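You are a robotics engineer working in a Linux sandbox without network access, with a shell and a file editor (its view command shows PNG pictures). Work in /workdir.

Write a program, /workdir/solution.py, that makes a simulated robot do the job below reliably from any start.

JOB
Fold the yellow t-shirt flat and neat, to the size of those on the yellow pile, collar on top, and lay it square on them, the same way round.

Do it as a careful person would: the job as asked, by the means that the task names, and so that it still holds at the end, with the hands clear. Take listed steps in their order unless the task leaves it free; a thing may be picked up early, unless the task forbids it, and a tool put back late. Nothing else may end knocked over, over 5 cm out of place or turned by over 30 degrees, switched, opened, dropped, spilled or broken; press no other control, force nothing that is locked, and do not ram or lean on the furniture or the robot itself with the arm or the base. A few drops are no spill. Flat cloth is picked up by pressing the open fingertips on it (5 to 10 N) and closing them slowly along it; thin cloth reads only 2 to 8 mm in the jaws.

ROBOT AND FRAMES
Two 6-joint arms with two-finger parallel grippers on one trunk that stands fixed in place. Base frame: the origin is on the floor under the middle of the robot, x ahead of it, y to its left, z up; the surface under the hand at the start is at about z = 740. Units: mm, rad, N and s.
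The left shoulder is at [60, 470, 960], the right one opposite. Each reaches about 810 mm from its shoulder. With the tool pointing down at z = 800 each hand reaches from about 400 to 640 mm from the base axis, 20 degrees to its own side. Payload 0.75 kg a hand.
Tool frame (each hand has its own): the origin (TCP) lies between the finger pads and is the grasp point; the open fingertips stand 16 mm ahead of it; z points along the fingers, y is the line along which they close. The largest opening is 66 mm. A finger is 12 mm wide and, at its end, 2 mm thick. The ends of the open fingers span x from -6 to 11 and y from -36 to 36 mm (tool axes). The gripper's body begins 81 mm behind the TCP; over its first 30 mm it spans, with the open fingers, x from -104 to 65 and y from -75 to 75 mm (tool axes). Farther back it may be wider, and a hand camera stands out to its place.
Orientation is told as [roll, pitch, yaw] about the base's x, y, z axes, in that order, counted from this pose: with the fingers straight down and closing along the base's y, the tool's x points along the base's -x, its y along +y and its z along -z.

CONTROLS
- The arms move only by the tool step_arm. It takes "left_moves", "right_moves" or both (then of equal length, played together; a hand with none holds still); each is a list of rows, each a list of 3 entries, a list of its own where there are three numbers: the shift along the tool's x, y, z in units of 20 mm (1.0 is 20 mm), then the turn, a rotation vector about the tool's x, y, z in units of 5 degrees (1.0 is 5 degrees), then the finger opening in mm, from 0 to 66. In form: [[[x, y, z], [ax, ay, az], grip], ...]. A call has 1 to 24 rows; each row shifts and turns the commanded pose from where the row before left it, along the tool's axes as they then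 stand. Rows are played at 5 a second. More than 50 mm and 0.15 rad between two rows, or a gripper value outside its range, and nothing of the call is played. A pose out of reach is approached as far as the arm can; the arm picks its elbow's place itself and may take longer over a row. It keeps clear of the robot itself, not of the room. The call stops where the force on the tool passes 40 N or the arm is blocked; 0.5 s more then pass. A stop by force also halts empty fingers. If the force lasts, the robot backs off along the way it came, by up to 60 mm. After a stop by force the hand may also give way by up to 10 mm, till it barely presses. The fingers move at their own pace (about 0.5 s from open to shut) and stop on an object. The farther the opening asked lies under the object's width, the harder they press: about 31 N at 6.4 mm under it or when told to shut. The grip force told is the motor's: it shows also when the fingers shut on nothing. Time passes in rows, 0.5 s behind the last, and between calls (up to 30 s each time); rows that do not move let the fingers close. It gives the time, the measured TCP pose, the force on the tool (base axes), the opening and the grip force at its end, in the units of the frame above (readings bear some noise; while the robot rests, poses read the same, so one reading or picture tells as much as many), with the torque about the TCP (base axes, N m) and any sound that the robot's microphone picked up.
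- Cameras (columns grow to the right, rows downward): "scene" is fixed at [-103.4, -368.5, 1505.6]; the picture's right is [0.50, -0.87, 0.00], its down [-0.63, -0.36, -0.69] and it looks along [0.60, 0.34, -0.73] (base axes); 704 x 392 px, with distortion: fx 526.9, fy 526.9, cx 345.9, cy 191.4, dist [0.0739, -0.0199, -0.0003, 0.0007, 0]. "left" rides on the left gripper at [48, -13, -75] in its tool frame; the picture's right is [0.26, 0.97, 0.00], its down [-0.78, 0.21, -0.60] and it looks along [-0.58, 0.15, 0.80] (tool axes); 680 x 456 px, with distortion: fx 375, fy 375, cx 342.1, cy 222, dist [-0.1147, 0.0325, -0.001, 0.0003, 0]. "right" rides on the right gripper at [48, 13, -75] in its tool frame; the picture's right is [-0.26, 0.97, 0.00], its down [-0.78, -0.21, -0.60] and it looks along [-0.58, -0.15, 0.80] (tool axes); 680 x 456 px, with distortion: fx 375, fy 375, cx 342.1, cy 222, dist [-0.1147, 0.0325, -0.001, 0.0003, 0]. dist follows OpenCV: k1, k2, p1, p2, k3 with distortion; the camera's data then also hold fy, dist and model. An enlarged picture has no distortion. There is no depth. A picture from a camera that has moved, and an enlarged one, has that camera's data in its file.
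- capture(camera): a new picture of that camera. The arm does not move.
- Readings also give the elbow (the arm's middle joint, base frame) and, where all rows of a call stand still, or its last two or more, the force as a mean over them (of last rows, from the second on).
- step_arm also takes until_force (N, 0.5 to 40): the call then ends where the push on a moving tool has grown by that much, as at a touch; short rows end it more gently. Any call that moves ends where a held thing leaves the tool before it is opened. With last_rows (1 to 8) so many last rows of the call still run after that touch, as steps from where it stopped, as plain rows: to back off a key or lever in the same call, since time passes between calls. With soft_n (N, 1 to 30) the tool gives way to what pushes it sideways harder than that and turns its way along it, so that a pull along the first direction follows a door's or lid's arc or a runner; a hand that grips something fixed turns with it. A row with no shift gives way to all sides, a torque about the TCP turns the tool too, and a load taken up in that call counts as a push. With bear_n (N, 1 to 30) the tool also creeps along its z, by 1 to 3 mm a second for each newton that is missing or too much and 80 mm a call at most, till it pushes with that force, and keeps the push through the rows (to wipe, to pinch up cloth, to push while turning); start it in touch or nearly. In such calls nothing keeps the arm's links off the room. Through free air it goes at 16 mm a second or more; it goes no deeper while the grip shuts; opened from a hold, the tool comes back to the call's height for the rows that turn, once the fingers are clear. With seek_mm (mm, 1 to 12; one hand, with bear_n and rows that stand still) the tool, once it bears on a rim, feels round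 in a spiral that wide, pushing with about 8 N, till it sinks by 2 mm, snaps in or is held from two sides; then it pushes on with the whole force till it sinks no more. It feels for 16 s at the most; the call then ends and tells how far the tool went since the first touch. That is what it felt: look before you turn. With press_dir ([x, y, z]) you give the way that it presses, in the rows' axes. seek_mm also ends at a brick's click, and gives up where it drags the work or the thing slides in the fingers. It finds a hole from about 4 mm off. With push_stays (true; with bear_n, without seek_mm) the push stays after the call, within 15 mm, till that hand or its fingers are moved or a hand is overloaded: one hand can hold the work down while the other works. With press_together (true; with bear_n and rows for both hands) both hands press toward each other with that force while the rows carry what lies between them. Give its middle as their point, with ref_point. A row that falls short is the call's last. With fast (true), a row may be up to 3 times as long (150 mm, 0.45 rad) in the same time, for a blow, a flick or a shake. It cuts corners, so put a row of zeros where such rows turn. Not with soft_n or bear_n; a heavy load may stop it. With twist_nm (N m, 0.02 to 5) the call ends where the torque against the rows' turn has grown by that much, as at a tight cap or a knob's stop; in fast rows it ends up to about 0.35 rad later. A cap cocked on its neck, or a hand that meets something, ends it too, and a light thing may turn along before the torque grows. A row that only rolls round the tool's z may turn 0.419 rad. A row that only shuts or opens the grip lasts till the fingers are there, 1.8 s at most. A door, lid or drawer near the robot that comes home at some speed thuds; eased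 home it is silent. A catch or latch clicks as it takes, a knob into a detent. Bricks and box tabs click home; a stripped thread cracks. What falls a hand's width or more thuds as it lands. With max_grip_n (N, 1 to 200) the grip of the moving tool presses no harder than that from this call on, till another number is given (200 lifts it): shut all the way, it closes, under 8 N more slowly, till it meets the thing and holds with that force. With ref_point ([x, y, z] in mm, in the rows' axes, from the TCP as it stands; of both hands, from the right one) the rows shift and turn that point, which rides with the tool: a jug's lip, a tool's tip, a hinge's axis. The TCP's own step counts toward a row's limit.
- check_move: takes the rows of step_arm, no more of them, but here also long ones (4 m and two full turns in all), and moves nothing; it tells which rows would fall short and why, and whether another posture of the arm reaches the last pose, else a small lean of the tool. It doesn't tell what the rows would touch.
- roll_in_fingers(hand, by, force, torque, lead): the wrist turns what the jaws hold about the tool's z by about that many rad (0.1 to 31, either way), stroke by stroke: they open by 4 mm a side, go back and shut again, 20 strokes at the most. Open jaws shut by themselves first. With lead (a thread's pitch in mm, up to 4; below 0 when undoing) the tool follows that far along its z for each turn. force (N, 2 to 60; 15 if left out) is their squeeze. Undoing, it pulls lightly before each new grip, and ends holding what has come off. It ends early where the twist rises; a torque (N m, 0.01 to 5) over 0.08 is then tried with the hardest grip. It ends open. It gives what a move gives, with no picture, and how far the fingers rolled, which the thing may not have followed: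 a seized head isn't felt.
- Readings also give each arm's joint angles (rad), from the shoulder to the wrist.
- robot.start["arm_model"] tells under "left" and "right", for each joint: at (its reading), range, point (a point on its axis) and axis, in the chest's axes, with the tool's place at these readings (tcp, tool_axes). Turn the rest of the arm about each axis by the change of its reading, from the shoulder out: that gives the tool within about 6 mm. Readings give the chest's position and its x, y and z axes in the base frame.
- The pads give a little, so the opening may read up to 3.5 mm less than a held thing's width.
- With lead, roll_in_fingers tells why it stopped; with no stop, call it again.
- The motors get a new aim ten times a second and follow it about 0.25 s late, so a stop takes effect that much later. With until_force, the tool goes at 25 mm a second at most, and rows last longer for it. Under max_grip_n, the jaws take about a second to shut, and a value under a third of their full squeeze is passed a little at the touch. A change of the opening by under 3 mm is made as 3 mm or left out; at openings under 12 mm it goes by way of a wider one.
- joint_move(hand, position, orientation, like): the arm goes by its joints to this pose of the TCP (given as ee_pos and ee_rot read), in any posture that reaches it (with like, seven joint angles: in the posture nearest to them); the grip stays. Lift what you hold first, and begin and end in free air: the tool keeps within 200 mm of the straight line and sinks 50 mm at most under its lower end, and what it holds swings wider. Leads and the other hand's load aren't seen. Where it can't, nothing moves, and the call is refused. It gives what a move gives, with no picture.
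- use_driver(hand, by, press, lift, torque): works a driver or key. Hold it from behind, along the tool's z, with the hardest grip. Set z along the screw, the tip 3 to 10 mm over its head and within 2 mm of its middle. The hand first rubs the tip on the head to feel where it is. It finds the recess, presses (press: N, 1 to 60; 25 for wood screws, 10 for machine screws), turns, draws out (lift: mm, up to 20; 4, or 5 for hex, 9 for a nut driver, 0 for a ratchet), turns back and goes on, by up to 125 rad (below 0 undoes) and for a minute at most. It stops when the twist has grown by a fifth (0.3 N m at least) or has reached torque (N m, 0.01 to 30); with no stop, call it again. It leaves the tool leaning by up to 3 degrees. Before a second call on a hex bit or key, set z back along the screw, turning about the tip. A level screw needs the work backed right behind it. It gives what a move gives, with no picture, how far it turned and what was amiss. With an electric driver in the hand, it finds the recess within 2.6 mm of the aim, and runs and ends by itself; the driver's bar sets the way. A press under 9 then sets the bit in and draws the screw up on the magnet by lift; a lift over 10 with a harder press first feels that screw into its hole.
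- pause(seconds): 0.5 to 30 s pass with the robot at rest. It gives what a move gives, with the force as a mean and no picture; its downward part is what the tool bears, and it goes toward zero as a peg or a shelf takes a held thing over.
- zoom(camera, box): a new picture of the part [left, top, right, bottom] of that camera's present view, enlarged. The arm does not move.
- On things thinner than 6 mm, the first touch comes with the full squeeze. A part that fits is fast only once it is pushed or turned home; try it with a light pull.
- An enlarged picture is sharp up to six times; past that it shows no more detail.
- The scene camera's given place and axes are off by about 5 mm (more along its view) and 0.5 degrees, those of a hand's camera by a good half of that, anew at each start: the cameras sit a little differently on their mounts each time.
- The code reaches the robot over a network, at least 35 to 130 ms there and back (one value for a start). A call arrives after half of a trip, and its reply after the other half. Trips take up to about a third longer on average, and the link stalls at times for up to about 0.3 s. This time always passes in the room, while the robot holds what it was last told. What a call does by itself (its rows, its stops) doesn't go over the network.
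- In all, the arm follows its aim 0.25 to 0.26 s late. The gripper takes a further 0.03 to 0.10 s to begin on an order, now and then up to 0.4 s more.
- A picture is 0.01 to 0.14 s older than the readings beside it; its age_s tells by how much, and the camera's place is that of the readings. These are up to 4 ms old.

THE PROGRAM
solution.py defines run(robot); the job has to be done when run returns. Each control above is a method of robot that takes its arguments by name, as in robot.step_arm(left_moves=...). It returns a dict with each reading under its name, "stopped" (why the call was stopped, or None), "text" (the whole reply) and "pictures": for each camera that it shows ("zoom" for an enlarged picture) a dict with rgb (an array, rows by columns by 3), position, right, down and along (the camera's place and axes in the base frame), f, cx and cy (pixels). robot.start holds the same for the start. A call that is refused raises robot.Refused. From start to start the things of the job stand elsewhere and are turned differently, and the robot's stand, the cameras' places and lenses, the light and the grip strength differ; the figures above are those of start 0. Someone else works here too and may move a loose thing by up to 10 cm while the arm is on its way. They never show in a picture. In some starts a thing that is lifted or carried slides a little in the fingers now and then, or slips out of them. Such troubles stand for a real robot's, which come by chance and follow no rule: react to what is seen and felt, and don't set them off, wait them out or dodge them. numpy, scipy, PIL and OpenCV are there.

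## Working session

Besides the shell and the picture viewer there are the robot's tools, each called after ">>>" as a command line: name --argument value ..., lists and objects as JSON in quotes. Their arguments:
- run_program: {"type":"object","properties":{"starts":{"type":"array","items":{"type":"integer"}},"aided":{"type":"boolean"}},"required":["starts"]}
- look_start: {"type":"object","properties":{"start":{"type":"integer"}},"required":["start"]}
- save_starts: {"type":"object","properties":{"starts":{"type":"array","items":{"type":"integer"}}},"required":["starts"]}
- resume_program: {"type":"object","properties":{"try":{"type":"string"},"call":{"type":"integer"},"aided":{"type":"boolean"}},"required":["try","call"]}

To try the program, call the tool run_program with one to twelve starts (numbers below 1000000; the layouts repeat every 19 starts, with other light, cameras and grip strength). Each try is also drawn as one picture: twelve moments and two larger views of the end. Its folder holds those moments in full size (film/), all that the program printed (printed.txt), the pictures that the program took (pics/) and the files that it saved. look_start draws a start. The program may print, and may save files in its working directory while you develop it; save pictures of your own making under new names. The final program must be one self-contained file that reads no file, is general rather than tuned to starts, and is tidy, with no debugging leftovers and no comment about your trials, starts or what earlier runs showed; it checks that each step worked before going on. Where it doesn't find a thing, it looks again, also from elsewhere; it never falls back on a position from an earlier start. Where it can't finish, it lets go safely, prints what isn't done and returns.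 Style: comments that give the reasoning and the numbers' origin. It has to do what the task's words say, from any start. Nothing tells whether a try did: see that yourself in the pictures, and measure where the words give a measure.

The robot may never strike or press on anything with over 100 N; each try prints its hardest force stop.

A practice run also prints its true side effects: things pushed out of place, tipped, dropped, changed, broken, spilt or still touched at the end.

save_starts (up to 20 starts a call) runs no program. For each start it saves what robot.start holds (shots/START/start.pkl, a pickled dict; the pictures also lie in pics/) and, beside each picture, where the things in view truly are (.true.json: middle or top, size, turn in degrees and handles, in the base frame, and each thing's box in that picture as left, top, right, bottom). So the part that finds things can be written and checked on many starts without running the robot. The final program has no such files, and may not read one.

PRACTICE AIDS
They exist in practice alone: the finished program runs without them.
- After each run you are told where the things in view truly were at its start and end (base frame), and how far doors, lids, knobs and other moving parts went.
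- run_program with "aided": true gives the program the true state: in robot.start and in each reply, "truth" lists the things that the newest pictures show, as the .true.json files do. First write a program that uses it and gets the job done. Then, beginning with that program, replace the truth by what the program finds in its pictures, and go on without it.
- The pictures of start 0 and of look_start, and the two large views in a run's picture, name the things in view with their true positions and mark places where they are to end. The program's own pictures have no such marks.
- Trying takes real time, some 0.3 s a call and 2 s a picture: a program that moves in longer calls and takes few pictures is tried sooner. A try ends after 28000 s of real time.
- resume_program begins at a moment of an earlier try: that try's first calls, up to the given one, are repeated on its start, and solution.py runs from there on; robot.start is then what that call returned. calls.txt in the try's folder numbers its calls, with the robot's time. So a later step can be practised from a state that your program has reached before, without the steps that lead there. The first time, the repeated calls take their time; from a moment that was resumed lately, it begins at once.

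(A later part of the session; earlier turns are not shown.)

```bash
cd /workdir && ls && wc -l src/*.py dev/h1.py dev/which.py dev/dbg.py && cat mk.sh && cat dev/h1.py dev/which.py dev/dbg.py
```

```text
dev
mk.sh
old
pics
runs
shots
solution.py
src
start0
  447 src/a_motion.py
  173 src/b_camera.py
   82 src/c_top.py
   96 src/d_shirt.py
  142 src/e_work.py
  398 src/f_job.py
   13 dev/h1.py
   14 dev/which.py
  113 dev/dbg.py
 1478 total
#!/bin/sh
cd /workdir && cat src/*.py dev/dbg.py dev/which.py "$@" > solution.py
def steps(J,names):
    for name in names:
        for k in range(3):
            try:
                FILM[0]={'turn_over':8,'tow_onto_pile':6}.get(name,0); getattr(J,name)(); break
            except Unreachable: raise
            except Interrupted as e: log('INTERRUPTED',name,e)
        FILM[0]=0
ALL=['spread_and_fold_first_side','fold_second_side','fold_in_half','turn_over','tow_onto_pile','square_up']
def go(J):
    n=which(J); VAR.update(lax=30,**(dict(hem_twist=2.5,up=40,c=10) if n in(0,1,2,3,12,13) else dict(hem_twist=0,up=25,c=50)),flip_diag=(1.0,0.0)[n%2]); log('VAR',n,VAR)
    steps(J,ALL)
def run(robot): main(robot,go)
PILES={0: (367, -454, 3), 1: (511, -392, -27), 2: (388, -379, 6), 3: (459, -454, -33), 4: (343, -504, 20), 5: (522, -367, -13), 6: (487, -441, -28), 7: (462, -498, -19), 8: (360, -464, -26), 9: (369, -387, 11), 10: (334, -489, 5), 11: (341, -536, 9), 12: (346, -441, 31), 13: (529, -413, -11), 14: (413, -460, 6), 15: (484, -454, -9), 16: (408, -484, 4), 17: (495, -438, -9), 18: (503, -366, 12)}
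def which(J): return min(PILES,key=lambda k:length(J.room.pile.origin-PILES[k][:2])+abs(np.degrees(heading(J.room.pile.up))-PILES[k][2]))
WATCH=(above((300,120),330),tool_axes(np.radians(-62)+np.pi,-1.75))
def side_snap(W):
    p=W.robot.capture(camera='left')['pictures']['left']; FILM[1]+=1
    cv2.imwrite(f'snap{FILM[1]:02d}.jpg',np.ascontiguousarray(p['rgb'][70:340,125:555,::-1]))
def main(robot,f):
    robot=Spy(robot); J=Job(robot); robot.motion=J.motion
    try:
        if 'restore' in globals(): restore(J)
        else: J.prepare()
        log('Room',list(vars(J.room).values())[:3]); pickle.dump(dict(off=[(a.offset,a.mount) for a in J.arms],room=list(vars(J.room).values())[:3],pile=list(vars(J.room.pile).values()),h=J.room.pile_height,hull=cv2.convexHull(np.float32(places(J.pile_mask)))[:,0]),open('state.pkl','wb'))
        f(J)
    except Exception as e: log(traceback.format_exc()); print(repr(e)[:100])

# ---- development only
import pickle, time, traceback
LOGF=None
def log(*a):
    global LOGF
    if LOGF is None: LOGF=open('log.txt','w')
    with np.printoptions(precision=1,suppress=True,legacy='1.25'): print(*a,file=LOGF,flush=True)
class Spy:
    def __init__(s,robot):
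        s.r=robot; s.start=robot.start; s.Refused=robot.Refused; s.t0=time.time(); s.truth=None; s.pile=None; s.motion=None; s.note(robot.start); s.n=0
        if 'arm_model' not in s.start:
            s.start=dict(robot.pause(seconds=0.5) if 'left_ee_pos' not in s.start else s.start)
            s.start['arm_model']={h:{'point':[[60,470*g,0]]*3+[[60,470*g,305.9]]*2+[[360,470*g,305.9]]*2,'tcp':[559.8,470*g,305.9]} for h,g in(('left',1),('right',-1))}
    def note(s,r):
        for t in r.get('truth') or []:
            if t['name']=='yellow t-shirt': s.truth=t
            if t['name'].startswith('folded') and t['centre'][2]>762: s.pile=t
    def __getattr__(s,name):
        def f(**k):
            s.n+=1
            try: r=getattr(s.r,name)(**k)
            except s.Refused as e: log(f'  #{s.n} REFUSED',e); raise
            s.note(r)
            if 'left_ee_pos' in r:
                s.last=r; txt=f"  #{s.n} rows {len(k.get('left_moves',[]))} t {r['t']} real {time.time()-s.t0:.0f}"
                for a in s.motion.arms if s.motion else []:
                    a.read(r); e=a.motors[0]-a.sent[0]
                    txt+=' | %s at %s err %s F %s w %s'%(a.name[0],a.actual[0].round().astype(int),e.round().astype(int),np.round(r[a.name+'_force']).astype(int),a.width)
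                log(txt)
                for l in r['text'].split('\n'):
                    if l and not l.startswith(('t:','left_','right_','chest','left joints allow','right joints allow')): log('     >',l)
            return r
        return f
    def tell(s,tag=''):
        if s.truth: log('TRUTH',tag,{k:v for k,v in s.truth.items() if k not in('name','box')})
def mosaic(views,height=3.0,low=(120,-700),high=(820,320),cell=1.0,centre=None):
    pts=grid(low,high,cell,TABLE_Z); pts[...,2]+=height; acc=np.zeros(pts.shape,np.float32); W=np.zeros(pts.shape[:2],np.float32)
    for v in views:
        y,r,t=v.colours(); m=cv2.morphologyEx(np.uint8(y|r|t),cv2.MORPH_CLOSE,np.ones((25,25)))
        m[[0,-1]]=0; m[:,[0,-1]]=0
        px=v.pixels(pts); w=cv2.remap(np.minimum(cv2.distanceTransform(m,cv2.DIST_L2,3),25)/25+0.02,px,None,1)**4
        d=np.float32(v.position-pts); w=w*(d[...,2]/np.linalg.norm(d,axis=-1))**12*(1 if v.arm else 0.02)
        acc+=w[...,None]*cv2.remap(v.rgb,px,None,1); W+=w
    return np.uint8(acc/np.maximum(W,1e-20)[...,None])
NSAVE=[0]; LAST={}
PX=lambda p:np.int32(np.round((np.asarray(p,float)[...,:2]-[120,-700])[...,::-1]))
def save_top(top,tag,lines=(),dots=(),height=3.0,relief=None):
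    NSAVE[0]+=1; LAST['name']=f'top{NSAVE[0]:02d}_{tag}.jpg'; LAST['im']=np.ascontiguousarray(mosaic(top.views,height)[...,::-1])
    draw(lines,dots); dump_views(top.views,f'views{NSAVE[0]:02d}')
    if relief is not None:
        im=cv2.applyColorMap(np.uint8(np.clip((relief+5)/55,0,1)*255),cv2.COLORMAP_TURBO); im[relief==0]=200
        cv2.imwrite(f'rel{NSAVE[0]:02d}.jpg',cv2.resize(im,None,fx=2,fy=2)[40:740,40:1060][::-1,::-1])
def draw(lines=(),dots=(),colour=(255,0,0),closed=True,thick=1):
    if not LAST: return
    for l in lines: cv2.polylines(LAST['im'],[PX(l)],closed,colour,thick)
    for d in dots: cv2.circle(LAST['im'],tuple(PX(d).tolist()),4,(255,0,255),-1)
    cv2.imwrite(LAST['name'],LAST['im'][::-1,::-1],[1,92])
def dump_views(views,name):
    pickle.dump([dict({k:x for k,x in v.__dict__.items() if k not in('masks',)},arm=v.arm.name if v.arm else None,rgb=cv2.imencode('.jpg',v.rgb,[1,97])[1]) for v in views],open(name+'.pkl','wb'))
_wp=Worker.plan
def _m(self,options):
    r=_wp(self,options); grabs=r[0]
    log('MOVE',[(a.name[0],g.spot,np.degrees(heading(g.closing)).round()) for a,g in grabs.items()])
    draw([[g.spot-g.opening/2*unit(g.closing),g.spot+g.opening/2*unit(g.closing)] for g in grabs.values()],colour=(0,120,0),thick=2)
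    return r
Worker.plan=_m
import inspect
def caller(): return [f.function for f in inspect.stack() if f.function.split('_')[0] in('spread','fold','turn','tow','square','prepare','take')][-1].replace('fold_','')[:6]
_look=Worker.look
def _l(self,stops,height=3.0): self.top=_look(self,stops,height); self.toph=height; return self.top
Worker.look=_l
def seen(self,C,tag,base=0):
    log('LOOK',NSAVE[0]+1,tag,'area %.2f print %.2f'%(C.area/FLAT_AREA,C.print_share),'H',np.percentile(C.heights,[5,25,50,75,95])-base,'call',self.robot.n)
    H=np.zeros(C.mask.shape); H[C.mask]=C.heights-base+1e-3
    save_top(self.top,tag,[C.edge],self.robot.truth['own_corners'] if self.robot.truth else (),self.toph,H); self.robot.tell(tag); return C
_ss=Job.see_shirt; Job.see_shirt=lambda self:seen(self,_ss(self),caller())
_st=Job.see_stack
def _s(self):
    C=seen(self,_st(self),'pile',self.room.pile_height); draw([self.room.pile.corners()],colour=(0,0,255)); log('  pile truth',self.robot.pile and (self.robot.pile['centre'],self.robot.pile['yaw']+90)); return C
Job.see_stack=_s
_sp=Job.see_pile
def _q(self):
    try: _sp(self)
    finally: dump_views(self.top.views,'pileviews')
    log('PILE',self.room.pile.origin,np.degrees(heading(self.room.pile.up)).round(1),self.room.pile.size,round(self.room.pile_height,1),'truth',self.robot.pile and (self.robot.pile['centre'],self.robot.pile['yaw']+90))
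Job.see_pile=_q
_fs=Cloth.flat_shape
def _f(self):
    F=_fs(self); log('  fit agreement %.2f'%self.agreement(F.place(dotted(SHAPE))),F.up); draw([F.place(SHAPE)],colour=(0,0,255)); return F
Cloth.flat_shape=_f
_cal=Worker.calibrate
def _c(self,t,v):
    q=_cal(self,t,v); log('cal',t,round(q,2),[np.degrees(a.offset) for a in self.arms]); pickle.dump([(a.offset,a.mount) for a in self.arms],open('offsets.pkl','wb')); return q
Worker.calibrate=_c
_plan=Motion.plan
def _p(self,arms,closings,stations):
    t=time.process_time()
    try: poses,cost=_plan(self,arms,closings,stations)
    except Unreachable as e: log('  unreachable',e,np.array(stations[-1].tips).round().tolist()); raise
    log('  plan cost %.2f cpu %.1f'%(cost,time.process_time()-t),[(a.name[0],'off',np.degrees(wrap(heading(poses[0][a][1][:,1])-heading(c),np.pi)).round(),'z0',poses[0][a][1][:2,2],'z1',poses[-1][a][1][:2,2]) for a,c in zip(arms,closings)],'to',np.array(stations[-1].tips).round().astype(int).tolist())
    return poses,cost
Motion.plan=_p
FILM=[0,0]
_play=Motion.play
def _pl(self,rows,fast=False):
    if not FILM[0] or len(rows)<10 or not any(g==0 for _,g in rows[0].values()): return _play(self,rows,fast)
    for i in range(0,len(rows),FILM[0]):
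        _play(self,rows[i:i+FILM[0]],fast); snap(self)
def snap(M):
    p=M.robot.capture(camera='scene')['pictures']['scene']; FILM[1]+=1
    cv2.imwrite(f'snap{FILM[1]:02d}.jpg',np.ascontiguousarray(p['rgb'][...,::-1]))
Motion.play=_pl
```

```bash
cd /workdir && cat src/f_job.py
```

```text
# ----------------------------------------------------------------- the job

VAR = dict(hem_twist=2.5, flip_diag=1.0, lead=None)


def tip_grab(cloth, tip, depth=14):
    inward = cloth.inward(tip)
    return Grab(tip + depth * inward, across(inward))


def towing(start, goal, hitch):
    """The frames that a packet passes from start to goal, towed by its point `hitch`.

    Sliding on its whole underside, it trails like a cart whose axle lies
    behind its middle by (radius of gyration) squared over the hitch's distance.
    """
    axle = -hitch * (start.size @ start.size / 12) / (hitch @ hitch)
    first, last = start.place(axle), goal.place(axle)
    distance = length(last - first)   # the longer handle at the goal makes the last stretch the straightest
    controls = np.array([first, first + 0.3 * distance * unit(start.way(hitch)),
                         last - 0.45 * distance * unit(goal.way(hitch)), last])
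    curve, shares = BPoly(controls[:, None], [0, 1]), np.linspace(0, 1, 13)
    ups = direction(heading(curve(shares, 1)) - heading(hitch))
    return [Frame(point - Frame(point, up).way(axle), up, start.size) for point, up in zip(curve(shares), ups)]


class Job(Worker):
    """The steps of the job. Each begins by checking what the one before has left."""

    def __init__(self, robot):
        super().__init__(robot)
        # Four views of the table's middle, so that the fingers hide nothing.
        self.table_stops = [{arm: (x, y * arm.side - 30, 520) for arm in self.arms}
                            for x, y in ((500, 125), (400, 190))]
        self.more_stops = [{self.left: (330, 60, 560), self.right: (480, -400, 520)}]
        self.pile_mask = self.packet_size = None

    # Looking

    def yellow_things(self, top, least_area=8000):
        return pieces(top.cloth & (MAP[..., 1] < self.room.left + 15), least_area)

    def prepare(self):
        """Calibrate the arms on the shirt's weave, then find the table's edges and the pile."""
        views = []
        for stops in (self.table_stops, self.more_stops):
            views += self.views_from(stops)
            centres = [places(mask).mean(0) for view in views
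                       for mask in self.yellow_things(TopView([view], 30), 5000)]
            # Both hands' cameras must get near it, so it has to lie between the arms.
            centres = [centre for centre in centres if abs(centre[1]) < 270]
            if centres and self.calibrate(above(np.median(centres, axis=0), 22), views) > 0.6:
                break
        else:
            raise GiveUp("the shirt was not seen well enough to calibrate the arms; it is not folded")
        self.room.near, self.room.left, self.room.right = TopView(views).table_edges()
        for stops in ([], self.more_stops):
            top = TopView(views + self.views_from(stops))
            things = [Cloth(mask, top.red, top.relief(mask)) for mask in self.yellow_things(top)]
            if len(things) >= 2:
                break
        else:
            raise GiveUp("the shirt and the yellow pile were not both found; the shirt is not folded")
        pile = min(things, key=lambda thing: np.median(np.abs(thing.heights - np.median(thing.heights))))
        self.pile_mask, self.room.pile_height = pile.mask, np.median(pile.heights)   # the pile is the level one
        self.room.pile = pile.box(AHEAD[:2])
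        self.see_pile()

    def see_shirt(self):
        for stops in (self.table_stops, self.more_stops + self.table_stops):
            top = self.look(stops)
            things = self.yellow_things(top)
            if len(things) >= 2:   # the pile lies apart, so a move of it can be followed
                self.pile_mask = max(things, key=lambda mask: np.sum(mask & self.pile_mask))
            top.cloth &= cv2.dilate(np.uint8(self.pile_mask), disc(6)) == 0
            for mask in self.yellow_things(top):
                return Cloth(mask, top.red, top.relief(mask))
        raise GiveUp("the shirt is no longer to be seen; it is not on the pile")

    def look_over_pile(self, height):
        """All the cloth at the pile, seen by the right hand from four sides."""
        self.motion.swing({self.left: self.left.rest})
        eyes = np.clip(self.room.pile.origin + [(70, 90), (70, -60), (-60, -60), (-60, 90)],
                       (320, self.room.right + 150), np.inf)
        top = self.look([{self.right: (x, y, 440)} for x, y in eyes], height)
        footprint = self.room.pile.outside(MAP[..., :2]) < 0
        things = [mask for mask in self.yellow_things(top) if np.any(mask & footprint)]
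        if not things:
            raise Interrupted("the pile was not seen")
        mask = max(things, key=lambda mask: np.sum(mask & footprint))
        return mask, top.red, top.relief(mask)

    def see_pile(self):
        """Measure the pile's top shirt. Its print lies toward the end without the collar."""
        mask, red, heights = self.look_over_pile(self.room.pile_height - 5)
        level = cv2.morphologyEx(np.uint8(mask & (heights > 0.65 * self.room.pile_height)), cv2.MORPH_OPEN, disc(10))
        for part in pieces(ndimage.binary_fill_holes(level), 20000):
            top = Cloth(part, red, heights)
            frame = top.box(AHEAD[:2])
            long_way = frame.axes[np.argmax(frame.size)]
            if top.print_share > 0.3:
                self.room.pile = top.box(long_way * np.sign(long_way @ (frame.origin - top.red.mean(0))))
                self.room.pile_height = np.median(top.heights)
                return
        raise Interrupted("the pile's top was not made out")

    # Spreading

    def spread_and_fold_first_side(self):
        """Hang the shirt by ever better points until it lies flat, face up, collar to the left.

        Hung by any tip, a true corner sinks lowest. Hung by both of these,
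        one half falls open and shows a sleeve and the hem corner below it.
        Hung by those two, the whole shirt opens.
        """
        blind_moves = side_moves = 0
        for _ in range(14):
            shirt = self.see_shirt()
            shape = shirt.flat_shape()
            side = self.open_side(shirt, shape) if side_moves < 3 else None
            try:
                if self.lies_flat(shirt, shape):
                    return self.fold_first_side(shirt, shape)
                if side and shape.up[1] > -0.3:
                    self.hang_by_side(shirt, shape, side)
                    blind_moves, side_moves = 0, side_moves + 1
                elif side:   # the collar lies to the right: bring its end round
                    self.drag_out(shirt, shirt.corner(shape.place(NECK, side), shape.up))
                    blind_moves = 1
                elif blind_moves % 3 and np.ptp(shirt.edge, axis=0) @ (1, 1) > 480:
                    self.hang_by_ends(shirt, again=blind_moves % 3 == 2)
                    blind_moves += 1
                else:   # the tip that sticks out most, best on the far side, where there is room
                    self.drag_out(shirt, max(shirt.edge, key=lambda p: length(p - shirt.centre) + 0.3 * p[0]))
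                    blind_moves, side_moves = 1, 0
            except Unreachable:
                blind_moves, side_moves = 0, 3
            except Interrupted as trouble:
                print(f"Looking again: {trouble}.")
        raise Untidy("the shirt would not lie flat")

    @staticmethod
    def side_corners(shirt, shape, side):
        return (shirt.corner(shape.place(SLEEVE, side), shape.way((0.4, 1), side)),
                shirt.corner(shape.place(HEM, side), shape.way((-1, 1), side)))

    def open_side(self, shirt, shape):
        """The side, 1 or -1, whose sleeve and hem corner lie nearest to their places, if any does."""
        if shirt.area < 0.55 * FLAT_AREA or shirt.agreement(shape.place(dotted(SHAPE))) < 0.35:
            return None
        misses = {}
        for side in (1, -1):
            sleeve, hem = self.side_corners(shirt, shape, side)
            miss = length(np.array([sleeve, hem]) - shape.place([SLEEVE, HEM], side))
            if np.all(miss < (80, 45)) and 305 < length(sleeve - hem) < 375:
                misses[side] = miss.sum()
        return min(misses, key=misses.get, default=None)

    @staticmethod
    def lies_flat(shirt, shape):
        """Face up, collar to the left, and the far half's hem corner and shoulder in place."""
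        lines = ([(0, 50), HEM, (100, 155)], [(412, 0), NECK, (398, 100)])
        return (shirt.print_share > 0.6 and shirt.area > 0.8 * FLAT_AREA and shape.up[1] > 0.7
                and all(shirt.agreement(shape.place(dotted(line), -1)) > 0.7 for line in lines))

    def drag_out(self, shirt, tip):
        """Hang the shirt by one tip and draw it out across the table, tip to the left."""
        grab, near = tip_grab(shirt, tip), max(300, self.room.near + 50)
        twist = wrap(np.radians(130) - heading(grab.spot - shirt.centre))
        ways = ([Station([(*grab.spot, 300)]), Station([(600, -210, 470)], share * twist / 2),
                 Station([(near / 2 + 290, -40, 210)], share * twist), Station([(near, 110, 12)], share * twist)]
                for share in (1, 0.5, 0))
        self.move_cloth(([grab], way) for way in ways)

    def hang_by_ends(self, shirt, again):
        """Hang it by its two ends or, if that has not opened it, by one and what then hung lowest."""
        edge = shirt.edge[::2]
        ends = edge[list(np.unravel_index(length(edge[:, None] - edge).argmax(), (len(edge),) * 2))]
        right, left = sorted(ends, key=lambda end: end @ (-0.3, 1))
        if again:
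            right = edge[np.argmax(np.abs((edge - left) @ across(unit(right - left))) + 0.3 * length(edge - left))]
        grabs = [tip_grab(shirt, left), tip_grab(shirt, right)]
        self.hang_and_lay(grabs, length(grabs[0].spot - grabs[1].spot) + 8, 390 if again else 340,
                          away=True, near=max(295, self.room.near + 40), left=self.room.left - 60)

    def hang_by_side(self, shirt, shape, side):
        """Laid back the way it came up, the shirt keeps its face; laid the other way, it turns over."""
        grabs = [tip_grab(shirt, corner) for corner in self.side_corners(shirt, shape, side)]
        # 345 mm is the way between the two pinches round the armpit, just taut.
        self.hang_and_lay(grabs, 345, 390, away=(side < 0) == (shirt.print_share > 0.15),
                          near=max(250, self.room.near), left=min(135, self.room.left - 68))

    def hang_and_lay(self, grabs, span, height, away, near, left):
        """Hang the shirt between the hands and draw it down onto the table, away from the robot or toward it."""
        twist = wrap(np.pi / 2 - heading(grabs[0].spot - grabs[1].spot))
        sense = 1 if away else -1

        def way(spare):
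            first, last = (near + 0.6 * spare, 605 - spare)[::sense]

            def at(x, z, **more):
                return Station([(x, y - 0.6 * spare, z) for y in (left, left - span)], twist, **more)

            return [Station([(*grab.spot, 100) for grab in grabs]), at(last - 50 * sense, height),
                    at(first, height, step=80), at(first + 120 * sense, 110, step=70), at(last - 65 * sense, 40),
                    at(last, 10, lean=(-0.6 * sense, 0), care=0.8, step=30)]

        self.move_cloth((grabs, way(spare)) for spare in (0, 25, 50))

    # Folding

    @property
    def widths(self):
        """The strip's width at the shoulders and at the hem.

        Soft folds spread by about 10 mm, and the hem half is to hide under the other.
        """
        return self.room.pile.size[1] - np.array([10, 25])

    def fold_first_side(self, shirt, shape):
        """Lift the far fold line and lay the shirt back face down, with that side folded on top."""
        out = shape.way((0, -1))
        shoulder, hem = self.widths / 2 + ROLL
        neck = shirt.corner(shape.place(NECK, -1), shape.up, 25)
        corner = self.side_corners(shirt, shape, -1)[1]
        spots = [shirt.rim(neck + (shoulder - NECK[1]) * out, shape.up, 18),
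                 shirt.rim(corner + (hem - HEM[1]) * out, -shape.up, 14)]
        self.hang_and_lay([Grab(spot, out) for spot in spots], length(spots[0] - spots[1]) + 15, 335,
                          away=False, near=max(280, self.room.near + 22), left=min(165, self.room.left - 33))

    def fold_second_side(self):
        """Carry the far sleeve and hem corner over to their mirror places."""
        shirt = self.see_shirt()
        rows = np.linspace(*np.percentile(shirt.points[:, 1], [8, 88]), 15)
        crease = np.array([shirt.rim(np.array([400, y]), -AHEAD[:2]) for y in rows])
        up = unit([np.polyfit(crease[:, 1], crease[:, 0], 1)[0], 1])
        out = -across(up)
        shape = Frame(shirt.rim(crease.mean(0) + self.widths.mean() / 2 * out, -up), up)
        sleeve = shirt.corner(shape.place(SLEEVE, -1), shape.way((0.2, -1)), 60)
        hem = self.side_corners(shirt, shape, -1)[1]
        misses = length(np.array([sleeve, hem]) - shape.place([SLEEVE, HEM], -1))
        log("  first side", np.ptp(crease @ out), misses, shape.local(np.array([sleeve, hem])))
        require(shirt.print_share < 0.15 and np.ptp(crease @ out) < 18 and np.all(misses < (40, 30)),
                "the first side's fold is not straight and flat")
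        grabs = [Grab(tip_grab(shirt, sleeve, 18).spot, out), Grab(hem + 14 * up - 13 * out, out)]
        flaps = [(grab.spot - crease.mean(0)) @ out - width for grab, width in zip(grabs, self.widths)]

        def at(share, rise, **more):   # the tuft in the jaws takes up 15 mm of each flap
            return Station([(*(grab.spot - share * (2 * flap - 2 * ROLL - 15) * out + taut * up), 14 + rise * flap)
                            for grab, flap, taut in zip(grabs, flaps, (4, -4))], step=25, **more)

        way = [at(0.2, 0.4), at(0.5, 0.55), at(0.8, 0.35), at(1, 0, lean=0.8 * out, care=1)]
        self.move_cloth([(grabs, way)])

    def fold_in_half(self):
        """Carry the hem's corners, pinched across the side folds, over to the shoulders."""
        shirt = self.see_shirt()
        strip = shirt.box(LEFT[:2])
        up, left = strip.axes
        self.check_rectangle(shirt, strip, NECK[0], "the strip")
        edges = [shirt.rim(strip.place((35 - strip.size[0] / 2, 0)), side * left, 14) for side in (1, -1)]

        def option(inset):
            grabs = [Grab(shirt.rim(edge, -up, inset), left, 36) for edge in edges]
            # The fold moves half as far as the hem, and its roll takes up some cloth.
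            travel = 2 * (strip.size[0] - (self.room.pile.size[0] - 29) - inset - VAR["c"])

            def at(share, height, **more):
                return Station([(*(grab.spot + share * travel * up + 3 * side * left), height)
                                for grab, side in zip(grabs, (1, -1))],
                               share * VAR["hem_twist"] * np.array([1, -1]), step=25, **more)

            return grabs, [at(0.2, 90), at(0.5, 150), at(0.78, 100), at(1, 28, lean=-0.8 * up, care=0.5)]

        self.move_cloth(map(option, range(VAR["up"], 80, 10)))

    def check_rectangle(self, cloth, box, long, name):
        """The task's measures of neatness: size within 25 mm, nothing sticking out by 15 mm."""
        up, left = box.axes
        bulges = []
        for outward, along, (depth, breadth) in ((left, up, box.size[::-1]), (-left, up, box.size[::-1]),
                                                 (-up, left, box.size)):
            rims = [cloth.rim(box.origin + share * breadth * along, outward) for share in np.linspace(-0.35, 0.35, 9)]
            bulges.append(depth / 2 - np.median((rims - box.origin) @ outward))
        log("  RECT", name, box.origin, np.degrees(heading(box.up)).round(), box.size, "bulges", np.array(bulges),
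            "fill", round(cloth.area / np.prod(box.size), 2))
        require(np.all(np.abs(box.size - (long, self.room.pile.size[1])) < 25 + VAR.get("lax", 0)), f"{name} is not of the right size")
        require(max(bulges) < 15 + VAR.get("lax", 0), f"something sticks out of {name}")

    # Stacking

    def hitch(self, size, end):
        """The right-hand corner of the collar end (1) or of the folded end (-1), as pinched."""
        return np.array([end * (size[0] / 2 - (34 if end > 0 else 14)), 12 - size[1] / 2])

    def towing_cost(self, packet, end):
        """The sharpest bend on the way to the pile, in rad per 100 mm; bends on the pile count double."""
        frames = towing(packet, self.room.pile, self.hitch(packet.size, end))
        corners = np.array([frame.corners() for frame in frames])
        hands = np.array([frame.place(self.hitch(packet.size, end)) for frame in frames])
        if corners[..., 0].min() < self.room.near - 40 or hands[:, 0].min() < min(250, hands[-1, 0]):
            return np.inf
        centres, ups = np.array([frame.origin for frame in frames]), np.array([frame.up for frame in frames])
        bends = 100 * np.abs(wrap(np.diff(heading(ups)))) / length(np.diff(centres, axis=0))
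        return np.max(bends * np.linspace(1, 2, len(bends)))

    def runways(self, size):
        """Places on the bare table from which the packet can be towed onto the pile, best first."""
        options = []
        for x, y, angle in itertools.product(range(340, 581, 20), range(-190, 61, 25), range(-60, 61, 10)):
            packet = Frame(np.array([x, y], float), direction(np.radians(angle)), size)
            corners = packet.corners()
            # Both hands must reach their corner, and above the place where the packet first touches.
            hands = [packet.place([(-size[0] / 2, size[1] / 2), (170, size[1] / 2)], arm.side) for arm in self.arms]
            stretch = max(length(spots - arm.shoulder[:2]).max() for arm, spots in zip(self.arms, hands))
            if (stretch < 740 and corners[:, 0].min() > max(self.room.near - 10, 228)
                    and corners[:, 1].max() < self.room.left - 50
                    and self.room.pile.outside(dotted(corners[[0, 1, 2, 3, 0]]) + 25 * packet.up).min() > 40):
                cost = min(self.towing_cost(packet, end) for end in (1, -1))
                options.append((cost + 0.002 * abs(angle) + 0.002 * max(stretch - 680, 0), packet))
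        return [packet for cost, packet in sorted(options, key=lambda option: option[0]) if cost < np.inf]

    def turn_over(self):
        """Lift the packet by the ends of its fold and lay it down face up, ready for towing."""
        self.see_pile()
        shirt = self.see_shirt()
        packet = shirt.box(LEFT[:2])
        self.check_rectangle(shirt, packet, self.room.pile.size[0], "the packet")
        grabs = []
        for side in (-1, 1):   # face down, the far corner is the left one
            outward = unit(packet.way((-1, 1), side))
            corner = shirt.corner(packet.place(packet.size / 2 * (-1, side)), outward)
            inset = np.clip(self.room.pile.size[0] - 24 - packet.size[0], 8, 28)
            spot = shirt.rim(shirt.rim(corner + 25 * packet.up, packet.way((0, side)), 14), -packet.up, inset)
            grabs.append(Grab(spot, unit(packet.way((-1, VAR["flip_diag"]), side)), 42))
        half, drop = length(grabs[0].spot - grabs[1].spot) / 2 + 4, packet.size[0]

        def way(goal):
            twist = wrap(heading(goal.up) - heading(-packet.up))

            def at(ahead, height, **more):
                return Station([(*goal.place((ahead + 8 - drop / 2, half), side), height) for side in (1, -1)],
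                               twist, step=25, **more)

            lifts = [Station([(*(grab.spot + packet.way((ahead, 4), side)), height)
                              for grab, side in zip(grabs, (-1, 1))], step=25)
                     for ahead, height in ((0, 110), (30, drop + 30))]
            return lifts + [at(280, drop + 30), at(200, 0.85 * drop), at(110, 0.55 * drop),
                            at(45, 60, lean=0.6 * goal.up, care=0.5), at(0, 26, lean=0.9 * goal.up, care=1)]

        self.move_cloth((grabs, way(goal)) for goal in self.runways(packet.size)[:30:3])

    def tow_onto_pile(self):
        """Draw the packet up onto the pile by a corner; only the right arm reaches there."""
        shirt = self.see_shirt()
        require(shirt.print_share > 0.6, "the packet does not lie face up")
        packet = shirt.box(shirt.centre - shirt.red.mean(0))
        self.check_rectangle(shirt, packet, self.room.pile.size[0], "the packet")
        end = min((1, -1), key=lambda end: self.towing_cost(packet, end))
        outward = unit(packet.way((0.7 if end > 0 else -1, -1)))
        grab = Grab(shirt.corner(packet.place(self.hitch(packet.size, end)), outward) - 15 * outward, outward, 46)
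        hitch = packet.local(grab.spot)
        frames = towing(packet, self.room.pile, hitch)[1:]
        spots = np.array([frame.place(hitch) for frame in frames])
        heights = np.minimum.reduce([20 + 1.5 * length(spots - grab.spot),
                                     self.room.pile_height + np.minimum(20 + 0.6 * length(spots - spots[-1]), 75)])
        log("  TOW end", end, "cost", self.towing_cost(packet, end), "hitch", hitch)
        draw([spots], closed=False)
        self.packet_size = packet.size
        way = [Station([(*spot, height)], wrap(heading(frame.up) - heading(packet.up)), step=22)
               for frame, spot, height in zip(frames, spots, heights)]
        self.move_cloth([([grab], way)])

    def see_stack(self):
        """The shirt on the pile: what rises over the pile's top or lies beyond it."""
        mask, red, heights = self.look_over_pile(self.room.pile_height + 10)
        mask &= (heights > self.room.pile_height + 7) | (self.room.pile.outside(MAP[..., :2]) > 14)
        parts = pieces(cv2.morphologyEx(np.uint8(ndimage.binary_fill_holes(mask)), cv2.MORPH_OPEN, disc(8)), 15000)
        require(parts, "the shirt is not on the pile")
        return Cloth(parts[0], red, heights)

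    def square_up(self):
        for _ in range(3):
            shirt = self.see_stack()
            packet = shirt.box(self.room.pile.up)
            log("  STACK raw size", packet.size)
            packet.origin += (self.packet_size - packet.size)[0] / 2 * packet.up
            shift, twist = self.room.pile.origin - packet.origin, wrap(heading(self.room.pile.up) - heading(packet.up))
            log("  STACK off", self.room.pile.local(packet.origin), -np.degrees(twist).round(1))
            if length(shift) < 9 and abs(twist) < np.radians(4):
                return
            lever = np.clip(packet.size @ packet.size / 12 * twist / length(shift), -70, 70)
            spot = shirt.rim(packet.origin - lever * across(unit(shift)), unit(shift), 15)
            goal = self.room.pile.place(packet.local(spot))
            self.move_cloth([([Grab(spot, unit(shift), 44, self.room.pile_height)],
                              [Station([(*goal, self.room.pile_height + 20)], twist, step=10)])])
```

```bash
cd /workdir && cat src/e_work.py
```

```text
# ------------------------------------------------------------------ skills

@dataclass
class Grab:
    """Where a hand pinches the cloth, and the line along which it closes."""

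    spot: np.ndarray
    closing: np.ndarray
    opening: float = 34.0
    height: float = 0.0   # of the firm ground under the cloth, over the table


class Worker:
    """What the robot can do: look, calibrate itself and move cloth."""

    def __init__(self, robot):
        self.robot = robot
        self.motion = Motion(robot)
        self.room = self.motion.room
        self.arms = self.left, self.right = self.motion.arms
        self.scene = None   # the fixed camera's colour masks at the last look

    def view(self, arm):
        return View(self.robot.capture(camera=arm.name)["pictures"][arm.name], arm)

    def views_from(self, stops):
        """Pictures straight down; each stop maps arms to their camera's (x, y, height)."""
        views = []
        for stop in stops:
            self.motion.swing({arm: camera_pose(arm, above((x, y), height), above((x, y - 15 * arm.side), 0),
                                                np.pi + 0.25 * arm.side)
                               for arm, (x, y, height) in stop.items()}, dict.fromkeys(stop, OPEN))
            views += [self.view(arm) for arm in stop]
        return views

    def look(self, stops, height=3.0):
        top = TopView(self.views_from(stops), height)
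        self.scene = self.scene_colours()
        return top

    def scene_colours(self):
        return View(self.robot.capture(camera="scene")["pictures"]["scene"]).colours()

    def check_unmoved(self):
        """In the fixed camera, cloth and bare table must not have changed places since the look."""
        (yellow, _, table), (yellow_now, _, table_now) = self.scene, self.scene_colours()
        changed = ndimage.binary_opening((yellow & table_now) | (table & yellow_now), np.ones((3, 3)))
        if changed.sum() > 100 + 0.02 * yellow.sum():
            raise Interrupted("something was moved since the last look")

    def calibrate(self, target, views):
        """Find how far the joints truly stand from their readings."""
        views = list(views)
        for arm in self.arms:
            for pose in calibration_poses(arm, target):
                self.motion.swing({arm: pose, self.motion.other(arm): self.motion.other(arm).rest})
                views.append(self.view(arm))
        return fit_offsets(self.arms, views)

    def plan(self, options):
        """The grabs, stations and poses of the first option that the arms can do."""
        for grabs, way in options:
            start = [Station([(*grab.spot, grab.height + lift) for grab in grabs], care=care, step=15)
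                     for lift, care in ((0, 0.6), (15, 0.1))]
            stations = subdivide(start + way)
            for station in stations[2:]:   # the fingers pass over the pile, never through it
                station.tips = np.array(station.tips, float)
                station.tips[:, 2] = np.maximum(station.tips[:, 2], 1.45 * self.room.ground(station.tips[:, :2], 20))
            arms = self.arms[-len(grabs):]
            try:
                return dict(zip(arms, grabs)), stations, self.motion.plan(arms, [g.closing for g in grabs], stations)[0]
            except Unreachable:
                continue
        raise Unreachable("the cloth is out of reach")

    def move_cloth(self, options):
        """Pinch, carry along a way and let go at its end.

        An option is (grabs, way): two grabs are for the left and right hand, one for the right.
        """
        grabs, stations, poses = self.plan(options)
        motion, arms = self.motion, list(grabs)
        rows = [row for first, last, station in zip(poses[1:], poses[2:], stations[2:])
                for row in motion.line(first, last, 0, station.step, fast=station.step > 50)]
        try:
            self.pinch(poses[0], {arm: grab.opening for arm, grab in grabs.items()})
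            motion.play(motion.line(poses[0], poses[1], 0, 8))
            self.check_hold(arms, "missed")
            self.carry(rows, fast=any(station.step > 50 for station in stations))
            self.check_hold(arms, "lost")
        finally:
            self.let_go(arms)

    def carry(self, rows, fast):
        """If the cloth slips from one of two hands, the other still lays it down."""
        try:
            self.motion.play(rows, fast)
        except Interrupted:
            holding = [arm for arm in rows[0] if arm.holds]
            if not 0 < len(holding) < len(rows[0]):
                raise
            here = np.argmin([length(row[holding[0]][0][0] - holding[0].aim[0]) for row in rows])
            self.motion.play(rows[here + 1:])

    @staticmethod
    def check_hold(arms, verb):
        for arm in arms:
            if not arm.holds:
                raise Interrupted(f"the {arm.name} hand {verb} the cloth")

    def pinch(self, poses, openings):
        motion = self.motion
        trim = dict.fromkeys(poses, 0)

        def row(height, share=1.0):
            return {arm: ((tip + trim[arm] + height * UP, axes), share * openings[arm])
                    for arm, (tip, axes) in poses.items()}

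        motion.swing({arm: row(80)[arm][0] if arm in poses else arm.rest for arm in self.arms}, openings)
        motion.play([row(50), row(25)])
        self.check_unmoved()
        trim = {arm: arm.aim[0] - arm.actual[0] for arm in poses}   # what friction holds back
        friction = {arm: arm.force[2] for arm in poses}
        motion.play([row(12), row(4), row(0)])
        for _ in range(5):   # the task asks for 5 to 10 N
            light = [arm for arm in poses if arm.force[2] - friction[arm] < 5]
            if not light:
                break
            trim.update({arm: trim[arm] - 2.5 * UP for arm in light})
            motion.play([row(0)])
        # Close in six slow steps. A row that stood quite still would wait for the fingers.
        motion.play([row(-1.0 * (i % 2), 1 - i / 6) for i in range(1, 7)] + [row(1, 0), row(2, 0)])

    def let_go(self, arms):
        """Open a little and draw the fingers out of the cloth along themselves."""
        def row(back, up, opening):
            return {arm: ((arm.aim[0] - back * arm.aim[1][:, 2] + up * UP, arm.aim[1]), opening) for arm in arms}

        self.motion.play([row(0, 2, 22), row(0, 4, 22), row(0, 6, 22), row(12, 10, 22), row(25, 20, 30),
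                          row(30, 55, 30), row(35, 80, 30)])
```

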